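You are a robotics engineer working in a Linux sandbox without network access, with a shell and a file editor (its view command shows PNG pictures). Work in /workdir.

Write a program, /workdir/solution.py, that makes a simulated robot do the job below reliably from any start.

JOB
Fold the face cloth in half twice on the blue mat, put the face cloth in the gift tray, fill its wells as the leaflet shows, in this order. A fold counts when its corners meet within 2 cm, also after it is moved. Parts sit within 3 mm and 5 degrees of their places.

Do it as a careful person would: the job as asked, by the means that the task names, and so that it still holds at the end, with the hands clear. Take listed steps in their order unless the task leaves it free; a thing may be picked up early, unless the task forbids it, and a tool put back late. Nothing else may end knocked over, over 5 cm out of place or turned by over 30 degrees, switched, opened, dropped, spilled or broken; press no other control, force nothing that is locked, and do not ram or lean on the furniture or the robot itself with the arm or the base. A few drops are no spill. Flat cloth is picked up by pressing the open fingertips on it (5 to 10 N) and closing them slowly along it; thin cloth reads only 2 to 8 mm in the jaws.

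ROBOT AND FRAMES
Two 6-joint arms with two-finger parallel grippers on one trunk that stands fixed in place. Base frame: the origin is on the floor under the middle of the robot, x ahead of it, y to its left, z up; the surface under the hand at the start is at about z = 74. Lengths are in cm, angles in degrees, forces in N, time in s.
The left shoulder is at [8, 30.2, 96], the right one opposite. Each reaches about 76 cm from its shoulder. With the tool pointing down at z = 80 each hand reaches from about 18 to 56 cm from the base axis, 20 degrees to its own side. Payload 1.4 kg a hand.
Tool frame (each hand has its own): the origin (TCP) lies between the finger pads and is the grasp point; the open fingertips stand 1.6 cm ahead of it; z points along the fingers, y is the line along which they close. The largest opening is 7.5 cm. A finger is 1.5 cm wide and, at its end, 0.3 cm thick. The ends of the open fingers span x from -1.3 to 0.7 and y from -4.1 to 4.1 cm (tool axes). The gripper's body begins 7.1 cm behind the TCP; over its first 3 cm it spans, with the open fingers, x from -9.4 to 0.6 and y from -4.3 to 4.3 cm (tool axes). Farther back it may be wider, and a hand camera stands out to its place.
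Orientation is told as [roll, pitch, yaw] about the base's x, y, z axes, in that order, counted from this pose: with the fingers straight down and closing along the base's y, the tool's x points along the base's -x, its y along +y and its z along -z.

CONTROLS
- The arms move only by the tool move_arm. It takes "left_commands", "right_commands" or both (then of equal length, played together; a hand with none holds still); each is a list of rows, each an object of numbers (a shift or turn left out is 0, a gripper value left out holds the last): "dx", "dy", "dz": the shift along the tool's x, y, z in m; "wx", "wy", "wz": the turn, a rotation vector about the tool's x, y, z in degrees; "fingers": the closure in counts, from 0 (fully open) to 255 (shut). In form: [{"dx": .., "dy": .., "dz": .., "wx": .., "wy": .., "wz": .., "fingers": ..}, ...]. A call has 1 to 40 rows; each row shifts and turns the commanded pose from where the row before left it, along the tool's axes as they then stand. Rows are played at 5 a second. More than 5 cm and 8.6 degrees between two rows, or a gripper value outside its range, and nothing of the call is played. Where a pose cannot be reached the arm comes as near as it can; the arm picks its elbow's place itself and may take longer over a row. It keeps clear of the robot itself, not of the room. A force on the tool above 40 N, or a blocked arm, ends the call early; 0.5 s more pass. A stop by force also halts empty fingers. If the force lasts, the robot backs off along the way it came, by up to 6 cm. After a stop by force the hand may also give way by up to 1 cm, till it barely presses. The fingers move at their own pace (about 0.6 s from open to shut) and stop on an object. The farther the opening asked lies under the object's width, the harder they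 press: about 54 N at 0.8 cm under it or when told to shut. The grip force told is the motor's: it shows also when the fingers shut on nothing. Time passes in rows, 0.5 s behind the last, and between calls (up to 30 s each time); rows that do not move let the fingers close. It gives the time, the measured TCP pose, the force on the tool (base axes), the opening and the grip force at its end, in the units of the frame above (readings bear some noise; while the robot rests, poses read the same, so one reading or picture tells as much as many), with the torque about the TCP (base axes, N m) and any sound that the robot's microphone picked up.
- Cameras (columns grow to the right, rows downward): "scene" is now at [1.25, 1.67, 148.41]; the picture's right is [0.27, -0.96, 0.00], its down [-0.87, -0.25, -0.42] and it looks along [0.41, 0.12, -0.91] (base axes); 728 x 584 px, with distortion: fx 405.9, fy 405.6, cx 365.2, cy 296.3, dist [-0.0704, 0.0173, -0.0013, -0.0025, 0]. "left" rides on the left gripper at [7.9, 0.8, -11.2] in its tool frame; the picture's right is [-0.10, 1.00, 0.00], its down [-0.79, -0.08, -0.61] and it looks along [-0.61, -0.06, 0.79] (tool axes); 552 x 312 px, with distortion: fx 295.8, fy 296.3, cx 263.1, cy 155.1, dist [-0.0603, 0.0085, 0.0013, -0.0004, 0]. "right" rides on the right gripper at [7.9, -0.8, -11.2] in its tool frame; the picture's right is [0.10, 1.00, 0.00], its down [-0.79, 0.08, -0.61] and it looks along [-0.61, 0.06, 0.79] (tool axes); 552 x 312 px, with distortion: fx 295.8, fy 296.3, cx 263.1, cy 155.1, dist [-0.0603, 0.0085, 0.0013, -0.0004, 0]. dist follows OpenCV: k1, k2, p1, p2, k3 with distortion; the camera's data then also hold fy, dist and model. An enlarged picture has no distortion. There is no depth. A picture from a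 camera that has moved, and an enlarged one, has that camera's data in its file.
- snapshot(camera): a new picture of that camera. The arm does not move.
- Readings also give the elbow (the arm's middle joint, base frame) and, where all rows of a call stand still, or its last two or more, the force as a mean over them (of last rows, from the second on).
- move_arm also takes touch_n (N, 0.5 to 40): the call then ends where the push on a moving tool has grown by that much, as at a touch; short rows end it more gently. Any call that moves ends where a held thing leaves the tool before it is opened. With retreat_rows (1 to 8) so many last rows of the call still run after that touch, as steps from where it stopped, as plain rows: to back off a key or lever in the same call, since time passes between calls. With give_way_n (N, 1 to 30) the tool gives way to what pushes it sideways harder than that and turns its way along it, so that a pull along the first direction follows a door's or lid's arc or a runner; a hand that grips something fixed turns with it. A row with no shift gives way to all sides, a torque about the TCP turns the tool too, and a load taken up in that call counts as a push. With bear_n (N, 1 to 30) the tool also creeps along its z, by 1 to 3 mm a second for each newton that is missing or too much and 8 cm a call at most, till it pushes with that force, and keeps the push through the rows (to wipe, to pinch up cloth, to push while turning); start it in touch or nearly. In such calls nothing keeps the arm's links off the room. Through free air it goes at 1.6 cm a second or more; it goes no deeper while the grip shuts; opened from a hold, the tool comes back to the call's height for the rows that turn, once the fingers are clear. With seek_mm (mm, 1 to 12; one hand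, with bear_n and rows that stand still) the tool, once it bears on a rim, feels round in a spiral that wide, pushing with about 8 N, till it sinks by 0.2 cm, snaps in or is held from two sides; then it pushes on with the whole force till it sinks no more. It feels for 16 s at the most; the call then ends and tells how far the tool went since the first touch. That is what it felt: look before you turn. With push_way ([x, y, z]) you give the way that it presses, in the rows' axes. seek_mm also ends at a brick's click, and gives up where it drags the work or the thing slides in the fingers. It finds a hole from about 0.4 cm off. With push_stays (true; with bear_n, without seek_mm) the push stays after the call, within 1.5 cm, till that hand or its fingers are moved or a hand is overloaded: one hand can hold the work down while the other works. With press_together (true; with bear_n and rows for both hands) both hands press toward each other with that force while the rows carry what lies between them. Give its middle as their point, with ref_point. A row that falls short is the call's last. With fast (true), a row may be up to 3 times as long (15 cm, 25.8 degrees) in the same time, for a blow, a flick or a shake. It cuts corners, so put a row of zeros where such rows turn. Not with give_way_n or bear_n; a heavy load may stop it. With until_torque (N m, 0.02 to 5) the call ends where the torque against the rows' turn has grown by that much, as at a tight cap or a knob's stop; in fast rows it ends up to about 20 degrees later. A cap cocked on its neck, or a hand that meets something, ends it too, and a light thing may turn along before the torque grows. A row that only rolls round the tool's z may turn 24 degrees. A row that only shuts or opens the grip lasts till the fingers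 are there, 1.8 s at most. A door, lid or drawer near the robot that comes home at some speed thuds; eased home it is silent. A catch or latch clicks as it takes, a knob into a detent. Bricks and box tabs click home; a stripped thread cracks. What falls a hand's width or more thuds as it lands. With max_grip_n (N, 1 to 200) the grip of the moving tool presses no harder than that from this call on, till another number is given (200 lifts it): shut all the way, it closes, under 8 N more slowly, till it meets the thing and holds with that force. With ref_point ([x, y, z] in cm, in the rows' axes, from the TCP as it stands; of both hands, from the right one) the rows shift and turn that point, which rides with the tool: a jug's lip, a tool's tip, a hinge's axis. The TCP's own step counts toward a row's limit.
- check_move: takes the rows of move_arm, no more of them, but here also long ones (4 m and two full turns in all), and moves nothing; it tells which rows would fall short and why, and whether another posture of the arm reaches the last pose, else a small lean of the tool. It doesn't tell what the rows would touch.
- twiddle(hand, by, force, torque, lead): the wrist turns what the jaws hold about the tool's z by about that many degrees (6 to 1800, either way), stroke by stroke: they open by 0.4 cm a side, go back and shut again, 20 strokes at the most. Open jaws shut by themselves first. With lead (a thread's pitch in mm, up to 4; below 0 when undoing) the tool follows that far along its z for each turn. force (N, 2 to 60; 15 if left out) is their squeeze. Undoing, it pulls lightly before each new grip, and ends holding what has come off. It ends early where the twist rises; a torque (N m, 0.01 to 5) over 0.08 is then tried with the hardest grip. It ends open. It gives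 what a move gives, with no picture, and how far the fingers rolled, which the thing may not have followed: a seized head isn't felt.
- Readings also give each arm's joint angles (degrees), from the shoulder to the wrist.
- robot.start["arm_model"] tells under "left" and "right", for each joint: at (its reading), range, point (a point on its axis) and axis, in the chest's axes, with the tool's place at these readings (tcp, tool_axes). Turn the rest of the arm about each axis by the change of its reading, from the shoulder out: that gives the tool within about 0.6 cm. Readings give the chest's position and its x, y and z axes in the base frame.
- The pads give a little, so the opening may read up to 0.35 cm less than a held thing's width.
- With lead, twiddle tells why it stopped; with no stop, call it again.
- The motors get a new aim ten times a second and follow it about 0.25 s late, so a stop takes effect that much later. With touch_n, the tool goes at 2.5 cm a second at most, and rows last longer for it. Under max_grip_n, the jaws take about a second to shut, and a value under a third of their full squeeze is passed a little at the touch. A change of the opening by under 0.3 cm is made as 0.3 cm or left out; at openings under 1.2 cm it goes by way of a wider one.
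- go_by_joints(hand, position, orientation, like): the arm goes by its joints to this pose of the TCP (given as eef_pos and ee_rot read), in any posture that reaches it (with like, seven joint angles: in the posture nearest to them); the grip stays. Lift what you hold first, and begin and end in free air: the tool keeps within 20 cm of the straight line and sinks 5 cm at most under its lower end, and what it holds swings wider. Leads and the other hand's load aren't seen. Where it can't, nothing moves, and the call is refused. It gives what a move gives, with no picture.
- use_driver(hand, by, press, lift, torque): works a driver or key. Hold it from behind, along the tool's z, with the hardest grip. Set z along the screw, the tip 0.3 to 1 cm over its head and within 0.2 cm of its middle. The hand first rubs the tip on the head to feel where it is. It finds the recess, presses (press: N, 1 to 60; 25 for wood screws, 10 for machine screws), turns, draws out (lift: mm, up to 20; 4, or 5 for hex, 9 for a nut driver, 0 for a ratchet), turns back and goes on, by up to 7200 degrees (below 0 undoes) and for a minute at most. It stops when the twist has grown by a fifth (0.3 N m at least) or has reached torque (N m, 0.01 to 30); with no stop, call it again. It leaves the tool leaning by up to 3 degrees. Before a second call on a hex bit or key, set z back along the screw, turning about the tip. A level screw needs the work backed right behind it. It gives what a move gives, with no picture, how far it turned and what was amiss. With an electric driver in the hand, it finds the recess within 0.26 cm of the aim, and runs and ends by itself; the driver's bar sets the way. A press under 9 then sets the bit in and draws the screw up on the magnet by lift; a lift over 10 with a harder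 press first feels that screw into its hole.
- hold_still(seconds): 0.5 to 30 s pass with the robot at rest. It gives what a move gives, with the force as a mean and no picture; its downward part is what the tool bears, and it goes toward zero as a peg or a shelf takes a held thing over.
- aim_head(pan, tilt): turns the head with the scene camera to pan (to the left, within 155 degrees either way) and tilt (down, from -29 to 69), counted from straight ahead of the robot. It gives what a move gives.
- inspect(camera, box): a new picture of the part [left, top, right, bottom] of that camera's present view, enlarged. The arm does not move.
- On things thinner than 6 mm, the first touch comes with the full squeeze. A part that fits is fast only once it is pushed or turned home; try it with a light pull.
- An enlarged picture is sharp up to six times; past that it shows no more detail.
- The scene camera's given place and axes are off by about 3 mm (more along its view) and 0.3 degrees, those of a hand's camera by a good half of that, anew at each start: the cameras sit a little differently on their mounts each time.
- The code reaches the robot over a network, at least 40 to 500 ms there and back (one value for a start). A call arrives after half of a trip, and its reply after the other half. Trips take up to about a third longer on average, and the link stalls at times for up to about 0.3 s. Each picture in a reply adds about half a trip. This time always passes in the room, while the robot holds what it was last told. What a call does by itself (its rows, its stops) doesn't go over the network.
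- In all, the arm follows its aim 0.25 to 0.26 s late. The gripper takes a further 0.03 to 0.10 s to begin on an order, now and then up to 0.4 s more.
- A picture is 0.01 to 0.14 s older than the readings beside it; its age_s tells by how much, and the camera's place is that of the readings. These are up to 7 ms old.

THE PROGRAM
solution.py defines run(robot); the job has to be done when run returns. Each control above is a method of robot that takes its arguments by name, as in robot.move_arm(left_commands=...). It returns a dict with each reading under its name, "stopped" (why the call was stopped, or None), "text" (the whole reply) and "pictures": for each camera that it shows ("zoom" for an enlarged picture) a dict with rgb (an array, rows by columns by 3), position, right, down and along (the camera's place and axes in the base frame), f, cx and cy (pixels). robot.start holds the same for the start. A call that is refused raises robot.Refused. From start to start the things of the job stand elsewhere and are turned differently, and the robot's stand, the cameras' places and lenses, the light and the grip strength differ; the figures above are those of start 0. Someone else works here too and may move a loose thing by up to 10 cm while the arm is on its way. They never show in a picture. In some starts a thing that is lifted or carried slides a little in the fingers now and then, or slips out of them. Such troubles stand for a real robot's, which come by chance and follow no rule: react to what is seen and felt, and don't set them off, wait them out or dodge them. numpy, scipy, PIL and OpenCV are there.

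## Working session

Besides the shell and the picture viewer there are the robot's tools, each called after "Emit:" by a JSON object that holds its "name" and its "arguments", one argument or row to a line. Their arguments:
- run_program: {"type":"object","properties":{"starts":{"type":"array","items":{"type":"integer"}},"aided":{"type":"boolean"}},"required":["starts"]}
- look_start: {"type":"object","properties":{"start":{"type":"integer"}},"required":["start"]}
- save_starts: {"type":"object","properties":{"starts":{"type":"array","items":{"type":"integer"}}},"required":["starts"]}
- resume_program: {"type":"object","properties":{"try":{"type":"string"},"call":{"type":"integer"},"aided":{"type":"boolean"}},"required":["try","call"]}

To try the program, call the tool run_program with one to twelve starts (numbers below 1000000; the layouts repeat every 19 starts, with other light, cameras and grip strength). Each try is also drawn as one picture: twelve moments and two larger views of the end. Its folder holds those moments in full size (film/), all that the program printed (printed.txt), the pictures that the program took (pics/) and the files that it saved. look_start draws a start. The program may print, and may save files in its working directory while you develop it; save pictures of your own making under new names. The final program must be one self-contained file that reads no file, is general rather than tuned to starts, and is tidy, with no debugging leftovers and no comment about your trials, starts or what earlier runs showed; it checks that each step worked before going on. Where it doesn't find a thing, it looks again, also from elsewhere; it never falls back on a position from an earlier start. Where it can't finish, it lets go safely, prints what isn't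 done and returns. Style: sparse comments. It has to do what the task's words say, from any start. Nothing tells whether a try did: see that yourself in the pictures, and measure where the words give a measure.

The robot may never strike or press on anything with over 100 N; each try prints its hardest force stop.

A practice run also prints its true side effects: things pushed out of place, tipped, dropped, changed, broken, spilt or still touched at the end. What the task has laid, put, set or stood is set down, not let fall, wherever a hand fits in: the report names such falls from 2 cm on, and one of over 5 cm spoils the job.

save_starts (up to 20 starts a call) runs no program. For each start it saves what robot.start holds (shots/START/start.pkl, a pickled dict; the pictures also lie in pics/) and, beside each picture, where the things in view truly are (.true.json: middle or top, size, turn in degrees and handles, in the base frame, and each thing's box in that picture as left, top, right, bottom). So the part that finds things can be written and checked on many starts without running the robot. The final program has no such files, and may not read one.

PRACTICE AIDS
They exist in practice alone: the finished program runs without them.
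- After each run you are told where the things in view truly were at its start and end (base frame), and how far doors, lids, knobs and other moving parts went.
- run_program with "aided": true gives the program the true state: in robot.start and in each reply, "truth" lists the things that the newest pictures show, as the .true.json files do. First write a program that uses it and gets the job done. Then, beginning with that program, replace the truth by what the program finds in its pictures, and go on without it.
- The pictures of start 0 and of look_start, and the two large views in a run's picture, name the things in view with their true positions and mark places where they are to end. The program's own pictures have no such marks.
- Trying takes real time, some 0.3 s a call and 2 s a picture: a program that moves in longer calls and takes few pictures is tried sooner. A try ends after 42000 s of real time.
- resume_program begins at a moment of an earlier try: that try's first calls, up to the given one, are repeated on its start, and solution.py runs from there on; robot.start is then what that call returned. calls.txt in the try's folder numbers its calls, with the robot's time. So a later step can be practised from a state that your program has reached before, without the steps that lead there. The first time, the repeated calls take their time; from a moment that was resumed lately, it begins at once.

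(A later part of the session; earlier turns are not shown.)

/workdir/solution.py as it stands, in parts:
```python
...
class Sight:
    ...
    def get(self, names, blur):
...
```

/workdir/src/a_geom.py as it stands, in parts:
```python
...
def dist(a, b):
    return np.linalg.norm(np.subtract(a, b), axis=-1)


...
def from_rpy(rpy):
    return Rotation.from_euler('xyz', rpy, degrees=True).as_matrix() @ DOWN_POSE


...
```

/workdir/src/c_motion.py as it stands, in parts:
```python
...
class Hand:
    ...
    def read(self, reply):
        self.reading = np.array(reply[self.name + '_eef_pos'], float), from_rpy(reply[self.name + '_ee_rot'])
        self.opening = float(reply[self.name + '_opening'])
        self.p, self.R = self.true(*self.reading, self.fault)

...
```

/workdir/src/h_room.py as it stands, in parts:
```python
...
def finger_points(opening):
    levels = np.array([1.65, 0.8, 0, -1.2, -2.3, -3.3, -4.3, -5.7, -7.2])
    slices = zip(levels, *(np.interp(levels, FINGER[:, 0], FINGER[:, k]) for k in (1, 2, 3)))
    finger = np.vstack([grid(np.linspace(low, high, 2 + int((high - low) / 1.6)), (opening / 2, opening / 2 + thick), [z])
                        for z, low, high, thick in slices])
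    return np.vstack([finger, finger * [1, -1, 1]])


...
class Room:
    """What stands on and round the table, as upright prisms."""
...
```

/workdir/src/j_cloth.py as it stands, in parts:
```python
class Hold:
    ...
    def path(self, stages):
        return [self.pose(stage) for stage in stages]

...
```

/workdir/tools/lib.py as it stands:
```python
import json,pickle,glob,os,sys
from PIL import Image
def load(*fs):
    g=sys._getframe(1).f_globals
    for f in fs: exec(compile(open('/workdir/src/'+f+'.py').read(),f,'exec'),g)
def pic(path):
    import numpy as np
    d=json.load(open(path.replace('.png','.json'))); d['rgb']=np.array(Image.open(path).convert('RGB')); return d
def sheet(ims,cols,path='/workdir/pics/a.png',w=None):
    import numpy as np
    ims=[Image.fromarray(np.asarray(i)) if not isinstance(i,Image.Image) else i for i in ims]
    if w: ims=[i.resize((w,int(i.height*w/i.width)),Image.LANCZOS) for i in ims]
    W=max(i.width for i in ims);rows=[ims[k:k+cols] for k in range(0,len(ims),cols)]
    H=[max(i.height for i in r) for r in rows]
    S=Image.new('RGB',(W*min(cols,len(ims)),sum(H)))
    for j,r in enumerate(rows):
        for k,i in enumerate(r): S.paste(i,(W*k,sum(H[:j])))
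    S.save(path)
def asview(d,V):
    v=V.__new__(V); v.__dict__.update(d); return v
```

Emit:
{"name": "run_program", "arguments": {
  "starts": [0,1,3,7,12,13],
  "aided": true
}}

```text
start 0: the program ran to its end; ended at 237 s after 106 calls; force stops 0; side effects: face cloth is still touched; picture: runs/019_start0/film.png
truly, at the start (base frame, cm): face cloth middle [45.6, 27.1, 76.1], its own corners [[46.9, 34.5, 74.4], [40.1, 27.3, 74.3], [44.8, 13.0, 74.3], [54.4, 34.1, 74.4]], 34% lying open; blue mat top [57.2, 22.0, 74.0], turned 90.0 degrees; gift tray top [37.0, -9.7, 74.5], turned 95.0 degrees; gift tray middle [43.5, -9.1, 75.4], turned -85.0 degrees; bath oil bottle middle [40.7, 49.9, 78.7], turned -36.0 degrees; balm tin middle [43.1, 42.6, 75.4], turned 86.0 degrees; bath fizzer middle [44.4, 63.6, 76.5], turned 33.0 degrees; lilac soap middle [51.5, 64.0, 77.2], turned -8.0 degrees; nail brush middle [48.8, 44.1, 76.2], turned -83.0 degrees; goods board middle [40.9, 57.4, 74.4], turned -93.0 degrees
truly, at the end (base frame, cm): face cloth middle [42.4, 7.4, 81.1], its own corners [[43.8, 11.1, 90.6], [30.0, 7.9, 76.2], [31.4, 6.1, 74.2], [44.9, 11.6, 86.5]], 22% lying open; blue mat top [57.2, 22.0, 74.0], turned 90.0 degrees; gift tray top [41.4, 0.8, 74.8], turned 116.0 degrees; gift tray middle [47.3, 3.6, 75.7], turned -64.0 degrees; bath oil bottle middle [40.7, 49.9, 78.7], turned -36.0 degrees; balm tin middle [43.1, 42.6, 75.4], turned 86.0 degrees; bath fizzer middle [44.4, 63.6, 76.5], turned 33.0 degrees; lilac soap middle [51.5, 64.0, 77.2], turned -8.0 degrees; nail brush middle [48.8, 44.1, 76.2], turned -83.0 degrees; gift set leaflet middle [80.9, 13.6, 87.3], turned -85.0 degrees
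Mishap('the tray is not to be seen')

start 1: the program ran to its end; ended at 230 s after 110 calls; force stops 0; side effects: none; picture: runs/019_start1/film.png
truly, at the start (base frame, cm): face cloth middle [34.3, 17.5, 76.2], its own corners [[35.4, 25.1, 74.8], [28.9, 17.5, 74.3], [34.0, 3.3, 74.3], [42.2, 24.9, 74.4]], 33% lying open; blue mat top [52.2, 22.0, 74.0], turned 90.0 degrees; gift tray top [28.3, -13.9, 74.5], turned 93.0 degrees; gift tray middle [34.8, -13.6, 75.4], turned -87.0 degrees; bath oil bottle middle [30.9, 39.8, 77.8], turned 45.0 degrees; balm tin middle [29.3, 50.2, 76.3], turned 160.0 degrees; bath fizzer middle [21.6, 63.4, 76.5], turned 139.0 degrees; lilac soap middle [44.6, 64.3, 77.2], turned 126.0 degrees; nail brush middle [42.6, 43.8, 76.4], turned 56.0 degrees; goods board middle [33.0, 55.0, 74.4], turned -90.0 degrees
truly, at the end (base frame, cm): face cloth middle [28.4, -12.7, 75.8], its own corners [[22.6, -19.2, 76.5], [22.7, -19.4, 74.8], [23.6, -20.4, 75.4], [22.3, -20.6, 75.9]], 27% lying open; blue mat top [52.2, 22.0, 74.0], turned 90.0 degrees; gift tray top [28.3, -13.9, 74.5], turned 93.0 degrees; gift tray middle [34.8, -13.6, 75.4], turned -87.0 degrees; bath oil bottle middle [30.9, 39.8, 77.8], turned 45.0 degrees; balm tin middle [29.3, 50.2, 76.3], turned 160.0 degrees; bath fizzer middle [21.6, 63.4, 76.5], turned 139.0 degrees; lilac soap middle [44.6, 64.3, 77.2], turned 126.0 degrees; nail brush middle [42.6, 43.8, 76.4], turned 56.0 degrees; goods board middle [33.0, 55.0, 74.4], turned -90.0 degrees; teal t-shirt middle [37.2, -79.0, 76.2], its own corners (two of the hem, then the upper outer ends) [[32.1, -81.3, 74.3], [37.6, -78.4, 74.2], [40.4, -85.2, 74.1], [32.8, -67.5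, 74.1]], the middle of its top edge [41.7, -75.5, 74.2], 22% lying open
Mishap('the folded cloth does not lie square')

start 3: the program ran to its end; ended at 218 s after 110 calls; force stops 0; side effects: none; picture: runs/019_start3/film.png
truly, at the start (base frame, cm): face cloth middle [38.0, 17.7, 76.2], its own corners [[41.5, 24.7, 74.3], [33.3, 19.3, 74.3], [34.2, 3.9, 74.3], [48.1, 21.7, 74.5]], 33% lying open; blue mat top [52.2, 17.0, 74.0], turned 90.0 degrees; gift tray top [31.8, -14.4, 74.5], turned 75.0 degrees; gift tray middle [38.1, -16.0, 75.4], turned -105.0 degrees; bath oil bottle middle [28.8, 32.2, 77.8], turned -138.0 degrees; balm tin middle [24.7, 39.6, 76.0], turned 166.0 degrees; bath fizzer middle [33.1, 61.0, 76.1], turned 176.0 degrees; lilac soap middle [45.6, 55.7, 77.2], turned -45.0 degrees; nail brush middle [37.7, 32.6, 75.7], turned -44.0 degrees; goods board middle [33.0, 50.0, 74.4], turned -90.0 degrees
truly, at the end (base frame, cm): face cloth middle [32.2, -13.3, 75.7], its own corners [[24.4, -16.0, 77.2], [24.2, -17.7, 74.8], [24.5, -18.2, 75.2], [23.2, -17.4, 76.0]], 27% lying open; blue mat top [52.2, 17.0, 74.0], turned 90.0 degrees; gift tray top [31.8, -14.4, 74.5], turned 75.0 degrees; gift tray middle [38.1, -16.0, 75.4], turned -105.0 degrees; bath oil bottle middle [28.8, 32.2, 77.8], turned -138.0 degrees; balm tin middle [24.7, 39.6, 76.0], turned 166.0 degrees; bath fizzer middle [33.1, 61.0, 76.1], turned 176.0 degrees; lilac soap middle [45.6, 55.7, 77.2], turned -45.0 degrees; nail brush middle [37.7, 32.6, 75.7], turned -44.0 degrees; goods board middle [33.0, 50.0, 74.4], turned -90.0 degrees
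Mishap('the folded cloth does not lie square')

start 7: the program ran to its end; ended at 115 s after 48 calls; force stops 0; side effects: face cloth is still touched; picture: runs/019_start7/film.png
truly, at the start (base frame, cm): face cloth middle [35.1, 10.2, 76.2], its own corners [[35.1, 17.6, 74.3], [30.1, 9.0, 74.3], [39.6, -3.3, 74.3], [41.7, 18.8, 74.4]], 33% lying open; blue mat top [52.2, 17.0, 74.0], turned 90.0 degrees; gift tray top [29.7, -16.2, 74.5], turned 91.0 degrees; gift tray middle [36.2, -16.1, 75.4], turned -89.0 degrees; bath oil bottle middle [37.0, 46.6, 78.7], turned 50.0 degrees; balm tin middle [39.7, 32.8, 75.4], turned -127.0 degrees; bath fizzer middle [46.6, 59.9, 76.1], turned 124.0 degrees; lilac soap middle [38.8, 58.1, 77.2], turned -35.0 degrees; nail brush middle [29.2, 39.3, 76.4], turned 116.0 degrees; goods board middle [35.3, 49.9, 74.4], turned -94.0 degrees
truly, at the end (base frame, cm): face cloth middle [35.1, 10.2, 76.2], its own corners [[35.1, 17.6, 74.3], [30.1, 9.0, 74.3], [37.7, -1.4, 74.9], [40.9, 18.4, 74.6]], 31% lying open; blue mat top [52.2, 17.0, 74.0], turned 90.0 degrees; gift tray top [29.7, -16.2, 74.5], turned 91.0 degrees; gift tray middle [36.2, -16.1, 75.4], turned -89.0 degrees; bath oil bottle middle [37.0, 46.6, 78.7], turned 50.0 degrees; balm tin middle [39.7, 32.8, 75.4], turned -127.0 degrees; lilac soap middle [38.8, 58.1, 77.2], turned -35.0 degrees; nail brush middle [29.2, 39.3, 76.4], turned 116.0 degrees; goods board middle [35.3, 49.9, 74.4], turned -94.0 degrees; gift set leaflet middle [75.5, 6.4, 87.3], turned -103.0 degrees
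Mishap('left hand out of reach, approached as far as the arm can')

start 12: the program ran to its end; ended at 258 s after 126 calls; force stops 0; side effects: none; picture: runs/019_start12/film.png
truly, at the start (base frame, cm): face cloth middle [40.4, 30.4, 76.3], its own corners [[40.1, 38.1, 74.3], [35.7, 29.2, 74.3], [44.3, 16.9, 74.3], [46.4, 39.0, 74.5]], 31% lying open; blue mat top [62.2, 32.0, 74.0], turned 90.0 degrees; gift tray top [36.2, 0.3, 74.5], turned 95.0 degrees; gift tray middle [42.7, 0.9, 75.4], turned -85.0 degrees; bath oil bottle middle [53.3, 61.0, 78.7], turned 32.0 degrees; balm tin middle [53.8, 47.2, 75.4], turned -156.0 degrees; bath fizzer middle [31.8, 69.5, 76.1], turned -31.0 degrees; lilac soap middle [45.6, 70.9, 77.2], turned 24.0 degrees; nail brush middle [40.8, 48.1, 75.7], turned -12.0 degrees; goods board middle [46.9, 66.5, 74.4], turned -83.0 degrees
truly, at the end (base frame, cm): face cloth middle [37.3, 1.7, 75.8], its own corners [[30.0, 6.8, 76.6], [31.1, 6.9, 74.8], [29.6, 6.4, 75.2], [28.9, 7.5, 75.9]], 27% lying open; blue mat top [62.2, 32.0, 74.0], turned 90.0 degrees; gift tray top [36.2, 0.3, 74.5], turned 95.0 degrees; gift tray middle [42.7, 0.9, 75.4], turned -85.0 degrees; bath oil bottle middle [53.3, 61.0, 78.7], turned 32.0 degrees; balm tin middle [53.8, 47.2, 75.4], turned -156.0 degrees; bath fizzer middle [31.8, 69.5, 76.1], turned -31.0 degrees; lilac soap middle [45.6, 70.9, 77.2], turned 24.0 degrees; nail brush middle [40.8, 48.1, 75.7], turned -12.0 degrees; teal t-shirt middle [47.2, -69.0, 76.2], its own corners (two of the hem, then the upper outer ends) [[42.2, -71.3, 74.3], [47.6, -68.4, 74.2], [50.5, -75.2, 74.1], [42.8, -57.5, 74.1]], the middle of its top edge [51.7, -65.5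, 74.2], 22% lying open
Mishap('the folded cloth does not lie square')

start 13: the program ran to its end; ended at 137 s after 58 calls; force stops 0; side effects: face cloth is still touched; picture: runs/019_start13/film.png
truly, at the start (base frame, cm): face cloth middle [38.1, 2.6, 76.1], its own corners [[40.6, 9.6, 74.6], [32.6, 3.9, 74.3], [35.4, -9.6, 77.2], [47.4, 8.6, 74.4]], 33% lying open; blue mat top [52.2, 12.0, 74.0], turned 90.0 degrees; gift tray top [28.7, -19.6, 74.5], turned 88.0 degrees; gift tray middle [35.2, -19.8, 75.4], turned -92.0 degrees; bath oil bottle middle [29.7, 30.3, 75.6], turned -3.0 degrees; balm tin middle [32.9, 27.0, 75.4], turned -143.0 degrees; bath fizzer middle [44.7, 52.5, 76.5], turned 172.0 degrees; nail brush middle [42.6, 45.2, 76.6], turned 162.0 degrees; goods board middle [33.0, 45.3, 74.4], turned -94.0 degrees
truly, at the end (base frame, cm): face cloth middle [38.2, 5.6, 75.8], its own corners [[39.5, 12.5, 74.3], [31.6, 7.0, 74.3], [34.4, -4.5, 75.1], [47.5, 10.3, 74.5]], 33% lying open; blue mat top [52.2, 12.0, 74.0], turned 90.0 degrees; gift tray top [28.7, -19.6, 74.5], turned 88.0 degrees; gift tray middle [35.2, -19.8, 75.4], turned -92.0 degrees; bath oil bottle middle [29.7, 30.3, 75.6], turned -3.0 degrees; balm tin middle [32.9, 27.0, 75.4], turned -143.0 degrees; bath fizzer middle [44.7, 52.5, 76.5], turned 172.0 degrees; lilac soap middle [15.5, 55.6, 75.2], turned -86.0 degrees; nail brush middle [42.6, 45.2, 76.6], turned 162.0 degrees; gift set leaflet middle [68.5, 20.8, 87.3], turned -80.0 degrees; goods board middle [33.0, 45.3, 74.4], turned -94.0 degrees
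Mishap('left hand out of reach, approached as far as the arm can')
```

```bash
cd /workdir/runs; grep -h "==" 019_start*/log.txt | sed 's/\[\[.*\]\]//' ; for n in 7 13; do grep -B5 TEXT 019_start$n/log.txt | sed 's/\[\[.*\]\]//' | cut -c1-900; done; grep -A12 "== fold_twice" 019_start0/log.txt | sed 's/\[\[.*\]\]//'| cut -c1-200;tail -22 019_start0/log.txt | head -8| cut -c1-250
```

```text
 152/ 638 == fold_once  o0.51 t75.8 1 2-1(0.7 -1.0) 3-0(-1.0 -0.9) max 1.3
 193/ 840 == fold_twice  o0.27 t78.0 1 1-0(0.5 0.3) 2-1(0.5 -0.9) 3-0(-0.6 -0.9) 3-2(-1.6 -0.3) max 1.6
    w.find_tray();step();w.snap();save(w,f);log('==',step.__name__,cloth(),f.side,rel(f.ahead))
 154/ 642 == fold_once  o0.50 t75.8 1 2-1(0.6 -0.7) 3-0(-1.2 -0.7) max 1.4
 192/ 805 == fold_twice  o0.27 t77.2 1 1-0(0.4 0.1) 2-1(0.3 -0.8) 3-0(-0.6 -1.2) 3-2(-1.3 -0.5) max 1.6
 229/1111 == to_tray  o0.27 t77.6 1 1-0(-0.1 0.2) 2-1(-0.8 1.0) 3-0(0.4 1.4) 3-2(1.3 0.1) max 1.6
 177/ 796 == fold_once  o0.52 t75.9 1 2-1(0.6 -0.9) 3-0(-1.4 -1.0) max 1.7
 212/ 978 == fold_twice  o0.28 t77.3 1 1-0(0.1 0.3) 2-1(0.2 -1.0) 3-0(-1.3 -1.0) 3-2(-1.6 -0.3) max 1.9
 256/1295 == to_tray  o0.27 t78.0 1 1-0(0.0 -1.1) 2-1(-0.4 1.5) 3-0(0.8 1.0) 3-2(1.2 0.6) max 2.3
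    w.find_tray();step();w.snap();save(w,f);log('==',step.__name__,cloth(),f.side,rel(f.ahead))
 151/ 695 == fold_once  o0.51 t75.9 1 2-1(0.3 -0.1) 3-0(-1.0 -0.2) max 1.0
 182/ 852 == fold_twice  o0.28 t77.2 1 1-0(-0.0 -1.6) 2-1(0.1 0.0) 3-0(-0.9 -2.0) 3-2(-1.0 -0.4) max 2.2
 217/1148 == to_tray  o0.27 t77.7 1 1-0(-0.2 1.7) 2-1(-0.4 0.4) 3-0(0.8 1.7) 3-2(1.5 -0.4) max 2.2
    w.find_tray();step();w.snap();save(w,f);log('==',step.__name__,cloth(),f.side,rel(f.ahead))
 107/ 344    1r  l[40.7 16.7 76.8] e[ 0  0 -1] Fz-1 o4.10  o0.31 t79.8
 108/ 349    1r  l[40.8 16.7 76.8] e[ 0  0 -1] Fz-2 o4.10  o0.31 t79.8
 110/ 361    7r bear_n  l[40.8 16.7 76.4] e[0 0 0] Fz1 o4.10  o0.31 t79.8
 112/ 377    7r bear_n  l[40.8 16.7 75.6] e[0 0 0] Fz7 o4.10  o0.31 t79.8
 115/ 397    10r bear_n  l[39.9 16.3 75.6] e[0 0 0] Fz6 o1.48  o0.31 t79.8
 115/ 397 TEXT time: 114.7 | left_eef_pos: [40.1, 15.95, 75.99] | left_ee_rot: [2.5, -12.6, -75.5] | left_force: [-0.2, 2.1, 6.2] | left_ft_torque: [-0.01, 0.13, -0.05] | left_opening: 1.48 | left_gripper_force: 0.1 | left_joint angles: [23.9, 34.7, 0.0, 112.2, 23.3, 81.8, -50.6] | left_elbow: [21.59, 23.11, 117.7] | left hand out of reach, approached as far as the arm can: row 6 (row 6: the arm would meet the robot's body; short by 0.1 cm and 0.0 degrees) | right_eef_pos: [38.79, -0.74, 76.71] | right_ee_rot: [-1.9, -8.0, 46.8] | right_force: [1.1, 0.5, -0.4] | right_ft_torque: [0.01, -0.02, 0.0] | right_opening: 0.44 | right_gripper_force: 18.6 | right_joint angles: [42.6, 50.9, 0.0, 80.2, 40.8, 91.3, -4.2] | right_elbow: [22.47, -14.81, 112.7] | left joints allow a turn about the tool's z of: [0.0, -180.0] | chest position: [-0.0, -0.0, 96.0] | chest axes: [[1.0, 0.0, 0.0001], [0.0, 1
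 131/ 466    1r  l[47.9  8.9 76.6] e[-1  2 -4] Fz0 o4.09  o0.34 t79.6
 132/ 473    1r  l[48.   8.7 76.9] e[0 0 0] Fz-1 o4.09  o0.34 t79.6
 133/ 491    7r bear_n  l[48.1  8.6 76.4] e[0 0 0] Fz1 o4.09  o0.34 t79.6
 135/ 509    7r bear_n  l[48.   8.6 75.3] e[0 0 0] Fz10 o4.09  o0.34 t79.7
 137/ 527    10r bear_n  l[47.   8.4 75.3] e[0 0 0] Fz9 o1.02  o0.33 t79.7
 137/ 527 TEXT time: 137.4 | left_eef_pos: [46.77, 8.37, 75.89] | left_ee_rot: [1.6, -10.6, -78.9] | left_force: [3.2, -0.4, 9.3] | left_ft_torque: [0.01, 0.06, -0.02] | left_opening: 1.02 | left_gripper_force: 0.1 | left_joint angles: [29.5, 53.1, 0.0, 77.7, 41.1, 83.0, -48.8] | left_elbow: [26.09, 18.6, 111.82] | left hand out of reach, approached as far as the arm can: row 7 (row 7: the arm would meet the robot's body; short by 0.2 cm and 0.0 degrees) | right_eef_pos: [35.69, -2.74, 77.13] | right_ee_rot: [-1.5, -14.0, 10.1] | right_force: [1.3, 0.4, -0.6] | right_ft_torque: [0.0, -0.04, 0.04] | right_opening: 0.53 | right_gripper_force: 7.1 | right_joint angles: [42.9, 39.7, 0.0, 99.8, 29.5, 98.8, 32.2] | right_elbow: [19.78, -17.2, 116.29] | left joints allow a turn about the tool's z of: [0.0, -170.0] | chest position: [-0.02, -0.0, 96.0] | chest axes: [[1.0, 0.0, 0.0001], [0.0, 1.
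 193/ 840 == fold_twice  o0.27 t78.0 1 1-0(0.5 0.3) 2-1(0.5 -0.9) 3-0(-0.6 -0.9) 3-2(-1.6 -0.3) max 1.6
 193/ 844 > quad
 193/ 849 < quad 
 197/ 854    1r  r[ 25.7 -43.7  98.2] e[0 0 2] Fz-1 o6.97  o0.27 t78.0
 204/ 870    33r  r[31.1  7.7 80.5] e[-1  0  2] Fz1 o6.97  o0.27 t78.0
 204/ 870 > unmoved
 204/ 873 < unmoved True
 204/ 873 > pinch
 206/ 877    1r  r[31.8  8.2 78.6] e[ 5  4 10] Fz11 o6.97  o0.27 t78.0
 207/ 880    1r  r[31.7  8.1 78.4] e[5 3 9] Fz21 o6.94  o0.27 t78.0
 208/ 883    1r  r[31.6  8.  78.1] e[4 2 5] Fz29 o6.94  o0.27 t78.0
 209/ 885    1r  r[31.6  7.9 77.8] e[3 1 3] Fz29 o6.94  o0.27 t78.0
 211/ 893    7r bear_n  r[31.2  8.1 78.6] e[0 0 0] Fz7 o6.94  o0.27 t78.0
 211/ 893    7r bear_n  r[31.2  8.1 78.6] e[0 0 0] Fz7 o6.94 [[25.6,6.0,76.2],[26.1,6.3,74.3],[26.6,5.4,74.9],[25.0,5.0,75.3]] o0.27 t78.0
 214/ 899    7r bear_n  r[31.3  8.1 78.5] e[0 0 0] Fz11 o6.94 [[25.6,6.0,76.2],[26.1,6.3,74.3],[26.6,5.4,74.9],[25.0,5.0,75.3]] o0.27 t78.0
 221/ 967    10r bear_n  r[30.9  9.2 77.9] e[0 0 0] Fz9 o0.96 [[25.5,7.2,77.3],[26.3,8.0,74.3],[26.9,7.2,74.7],[25.2,6.7,75.2]] o0.25 t79.0
 222/ 978    1r  r[30.   9.5 78.4] e[ -9   3 -10] Fz-2 o0.96 [[24.3,7.8,77.7],[25.2,8.6,74.3],[25.7,7.8,75.0],[23.8,7.6,75.5]] o0.24 t79.3
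 225/1020    12r  r[29.5 16.4 89.4] e[-11  -5 -16] Fz-4 o0.93 [[23.7,14.5,88.4],[24.1,15.6,85.3],[24.8,15.4,86.2],[23.0,14.5,86.8]] o0.13 t88.9
 226/1032    1r  r[30.3 16.8 90.8] e[-3  0 -1] Fz-1 o0.90 [[24.5,15.0,89.2],[25.1,14.9,82.9],[25.7,15.3,86.8],[24.2,14.3,87.7]] o0.13 t90.3
 230/1077    15r  r[47.8 -0.4 91.9] e[ 7 18  9] Fz-1 o0.40 [[46.5,5.2,91.3],[30.1,7.7,76.2],[31.4,6.1,74.2],[47.3,5.7,87.8]] o0.27 t91.5
 234/1124    7r  r[46.8  6.2 91.9] e[ 4 14 10] Fz0 o0.40 [[43.7,11.1,90.6],[30.0,7.9,76.2],[31.4,6.1,74.2],[44.9,11.6,86.5]] o0.22 t91.6
```

View /workdir/runs/019_start0/film.png

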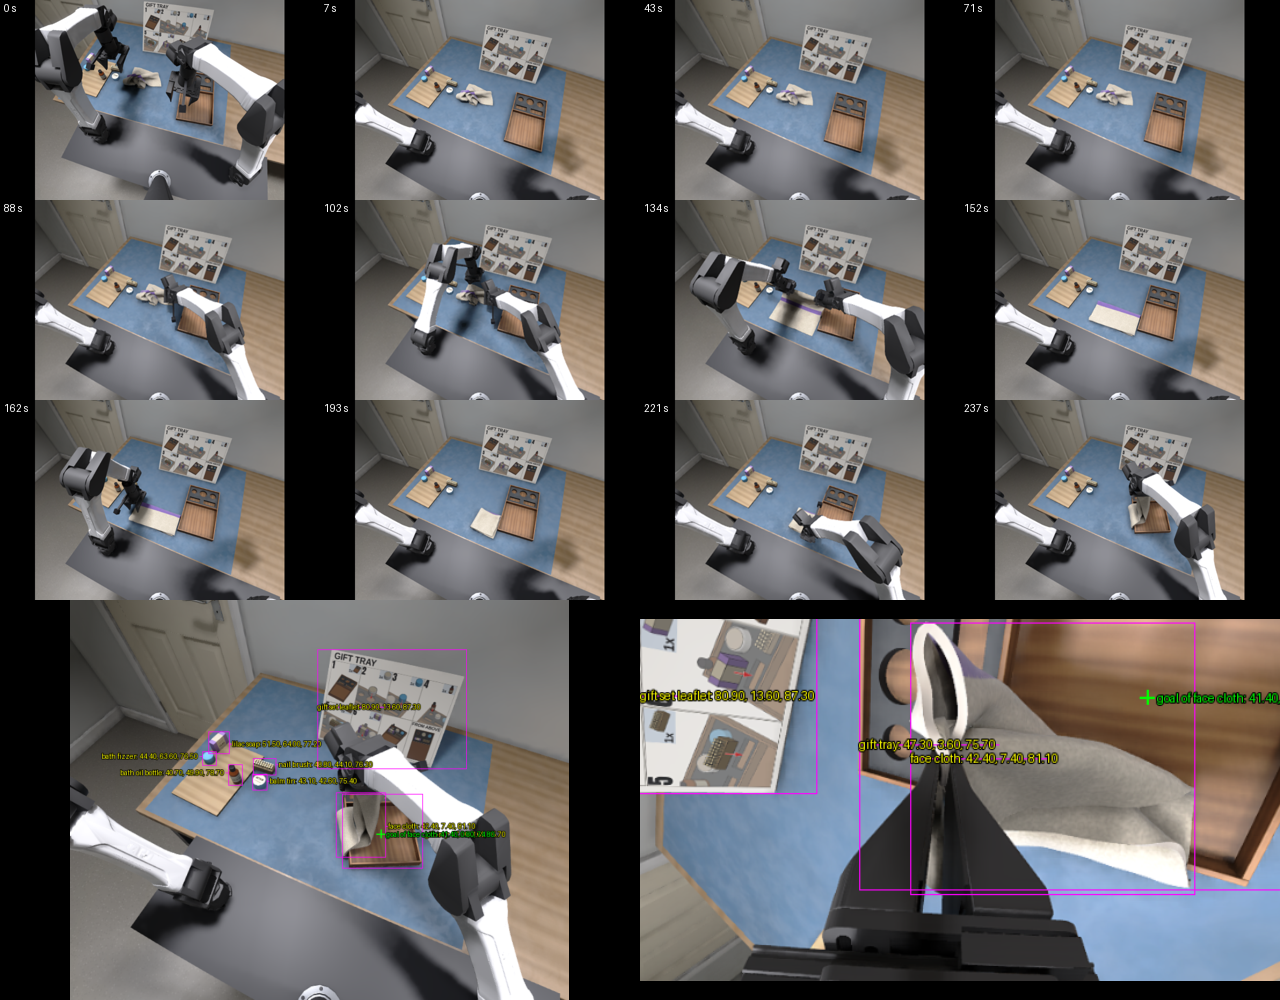

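```bash
cd /workdir; python3 tools/cl.py "> laid" "== fold_once" 019_start3 019_start1 | cut -c1-190; cat > tools/t26.py <<'P'
exec(open("/workdir/tools/fake.py").read().split("\nif __name__")[0])
def balls(p,r):
    R=from_rpy(r);B=Room.BALLS;f=finger_points(2.)
    return np.vstack([B[:,:3],f])@R.T+p,np.r_[B[:,3],0*f[:,0]]
for a,b in ((([40.1,15.95,75.99],[2.5,-12.6,-75.5]),([38.79,-.74,76.71],[-1.9,-8,46.8])),(([46.77,8.37,75.89],[1.6,-10.6,-78.9]),([35.69,-2.74,77.13],[-1.5,-14,10.1]))):
    (A,ra),(B,rb)=balls(*a),balls(*b);D=dist(A[:,None],B)-ra[:,None]-rb;print(D.min(),np.unravel_index(D.argmin(),D.shape))
P
python3 tools/t26.py; for n in 1 3 12; do tail -12 runs/019_start$n/log.txt | grep -v '^ *\(File\|\^\|raise\|out\|f\.\)' | cut -c1-150|head -3; done; ls runs/019_start1/pics | tail -4
```

```text
019_start3
< laid_corne  (-0.1 -13.5) (0.1 14.1)
 134 13r         -0.2  13.8 0.3 |  0.1 -13.8 0.4 |  3.7 -14.4 2.6 |  1.3  12.4 3.9 r(  2.5 -12.3 4.3) F-0 o0.48 l(  1.0  11.4 4.2) F1 o0.39 
 135 1r          -0.2  13.8 0.3 |  0.1 -13.8 0.4 |  3.8 -14.5 2.4 |  1.5  12.5 3.7 r(  2.7 -12.5 4.0) F2 o0.48 l(  1.2  11.6 4.0) F2 o0.39 
< corner_lea  (-29.0 -17.9)
 137 1r          -0.2  13.8 0.3 |  0.2 -13.7 0.4 |  3.9 -13.9 2.3 |  2.5  13.1 3.8 r(  2.7 -11.8 4.0) F2 o0.48 l(  2.3  12.2 4.1) F1 o0.39 
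 138 1r          -0.2  13.8 0.3 |  0.2 -13.7 0.4 |  3.7 -14.0 2.4 |  2.6  13.1 3.8 r(  2.6 -11.9 4.0) F1 o0.48 l(  2.3  12.2 4.0) F-0 o0.39 
 139 1r          -0.2  13.8 0.3 |  0.2 -13.7 0.4 |  3.7 -14.1 2.3 |  2.5  13.1 3.7 r(  2.6 -12.0 4.0) F0 o0.48 l(  2.3  12.2 3.9) F0 o0.39 
< corner_lea  (-29.4 -17.0)
 140 1r          -0.2  13.8 0.3 |  0.2 -13.7 0.4 |  3.7 -13.9 2.4 |  2.8  13.2 3.7 r(  2.6 -11.9 4.0) F1 o0.48 l(  2.6  12.4 4.0) F1 o0.39 
 141 1r          -0.2  13.8 0.3 |  0.2 -13.6 0.4 |  3.3 -13.8 1.5 |  2.4  13.3 2.9 r(  2.2 -11.8 3.2) F-0 o0.48 l(  2.1  12.4 3.1) F2 o0.40 
 142 1r          -0.2  13.8 0.3 | -0.1 -13.9 0.3 |  1.0 -13.8 2.8 |  0.6  13.1 4.4 r(  2.0 -12.4 3.0) F0 o2.98 l(  2.2  12.7 3.1) F1 o3.00 
 144 6r          -0.2  13.8 0.3 | -0.1 -13.8 0.4 |  0.2 -13.9 1.5 | -1.2  13.7 1.4 r( -0.9 -12.4 10.5) F0 o2.98 l( -0.8  12.8 10.7) F0 o3.00 
 151 28r         -0.2  13.8 0.3 | -0.1 -13.8 0.4 |  0.2 -13.9 1.5 | -1.2  13.7 1.4 r( -2.0 -57.9 23.9) F-0 o2.98 l(-34.4  46.7 24.6) F-2 o3.00 
 151 == fold_once  -0.2  13.8 0.3 | -0.1 -13.8 0.4 |  0.2 -13.9 1.5 | -1.2  13.7 1.4  
019_start1
< laid_corne  (0.2 -13.9) (0.2 13.4)
 141 14r         -0.2  13.7 0.3 |  0.1 -13.7 0.4 |  3.6 -14.2 2.5 |  1.5  12.5 3.3 r(  2.9 -13.2 4.2) F2 o0.44 l(  1.0  10.8 4.1) F1 o0.38 
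 142 1r          -0.2  13.7 0.3 |  0.1 -13.7 0.4 |  3.6 -14.1 2.3 |  1.8  12.7 3.2 r(  3.1 -13.3 4.0) F0 o0.44 l(  1.4  11.0 4.0) F2 o0.38 
< corner_lea  (-26.0 -17.8)
 144 1r          -0.2  13.7 0.3 |  0.1 -13.7 0.4 |  3.5 -14.2 1.4 |  1.6  12.7 2.3 r(  2.7 -13.3 3.2) F2 o0.44 l(  1.2  11.1 3.2) F2 o0.38 
 145 1r          -0.1  13.7 0.3 | -0.1 -13.7 0.4 |  1.4 -14.2 3.2 |  0.0  12.5 3.8 r(  2.8 -13.4 3.0) F1 o3.02 l(  1.2  11.2 3.2) F2 o2.98 
 147 6r          -0.2  13.7 0.3 | -0.1 -13.7 0.4 |  0.5 -14.4 1.7 | -1.4  13.0 1.5 r( -0.5 -13.9 10.7) F1 o3.02 l( -1.8  11.2 10.8) F-1 o2.98 
 154 32r         -0.2  13.7 0.3 | -0.1 -13.7 0.4 |  0.5 -14.4 1.7 | -1.4  13.0 1.5 r( -0.2 -59.5 23.8) F-1 o3.02 l(-28.5  45.7 24.8) F-2 o2.98 
 154 == fold_once  -0.2  13.7 0.3 | -0.1 -13.7 0.4 |  0.5 -14.4 1.7 | -1.4  13.0 1.5  
-0.1509510947229904 (np.int64(1), np.int64(3))
0.9184419899357135 (np.int64(0), np.int64(3))
 229/1111 == to_tray [[22.6,-19.2,76.5],[22.7,-19.4,74.8],[23.6,-20.4,75.4],[22.3,-20.6,75.9]] o0.27 t77.6 1 1-0(-0.1 0.2) 2-1(-0.8 1.0) 3-0(0.4 1.4) 
 229/1112 > quad
 229/1115 Traceback (most recent call last):
 217/1148 == to_tray [[24.4,-16.0,77.2],[24.2,-17.7,74.8],[24.5,-18.2,75.2],[23.2,-17.4,76.0]] o0.27 t77.7 1 1-0(-0.2 1.7) 2-1(-0.4 0.4) 3-0(0.8 1.7) 
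 217/1150 > quad
 217/1151 Traceback (most recent call last):
 256/1295 == to_tray [[30.0,6.8,76.6],[31.1,6.9,74.8],[29.6,6.4,75.2],[28.9,7.5,75.9]] o0.27 t78.0 1 1-0(0.0 -1.1) 2-1(-0.4 1.5) 3-0(0.8 1.0) 3-2(1.2 
 256/1296 > quad
 256/1299 Traceback (most recent call last):
131_zoom.json
131_zoom.png
132_zoom.json
132_zoom.png
```

```bash
cd /workdir; cat > tools/t27.py <<'P'
import sys;sys.path.insert(0,'/workdir/tools')
from lib import *
import numpy as np
ims=[]
for r in sys.argv[2:]:
    fs=sorted(glob.glob('/workdir/runs/%s/pics/*.png'%r))
    ims+=[Image.open(fs[int(k)]).convert('RGB') for k in sys.argv[1].split(',')]
sheet(ims,min(len(ims),int(os.environ.get('C',3))),w=int(os.environ.get('W',400)))
P
python3 tools/t27.py -1 019_start1 019_start3 019_start12; grep "tray" runs/019_start0/calls.txt | head -3; grep -n "" runs/019_start0/calls.txt | sed -n '40,60p' | cut -c1-100
```

```text
40:40 111.9 s move_arm
41:41 112.8 s move_arm
42:42 113.8 s move_arm
43:43 116.0 s move_arm
44:44 118.2 s move_arm
45:45 121.3 s move_arm
46:46 122.3 s move_arm
47:47 123.7 s move_arm
48:48 124.7 s move_arm
49:49 129.5 s move_arm
50:50 134.3 s move_arm
51:51 134.6 s inspect
52:52 138.7 s move_arm
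53:53 139.7 s move_arm
54:54 140.0 s inspect
55:55 141.4 s move_arm
56:56 142.6 s move_arm
57:57 144.6 s move_arm
58:58 151.8 s move_arm
59:59 152.1 s snapshot
60:60 152.5 s inspect
```

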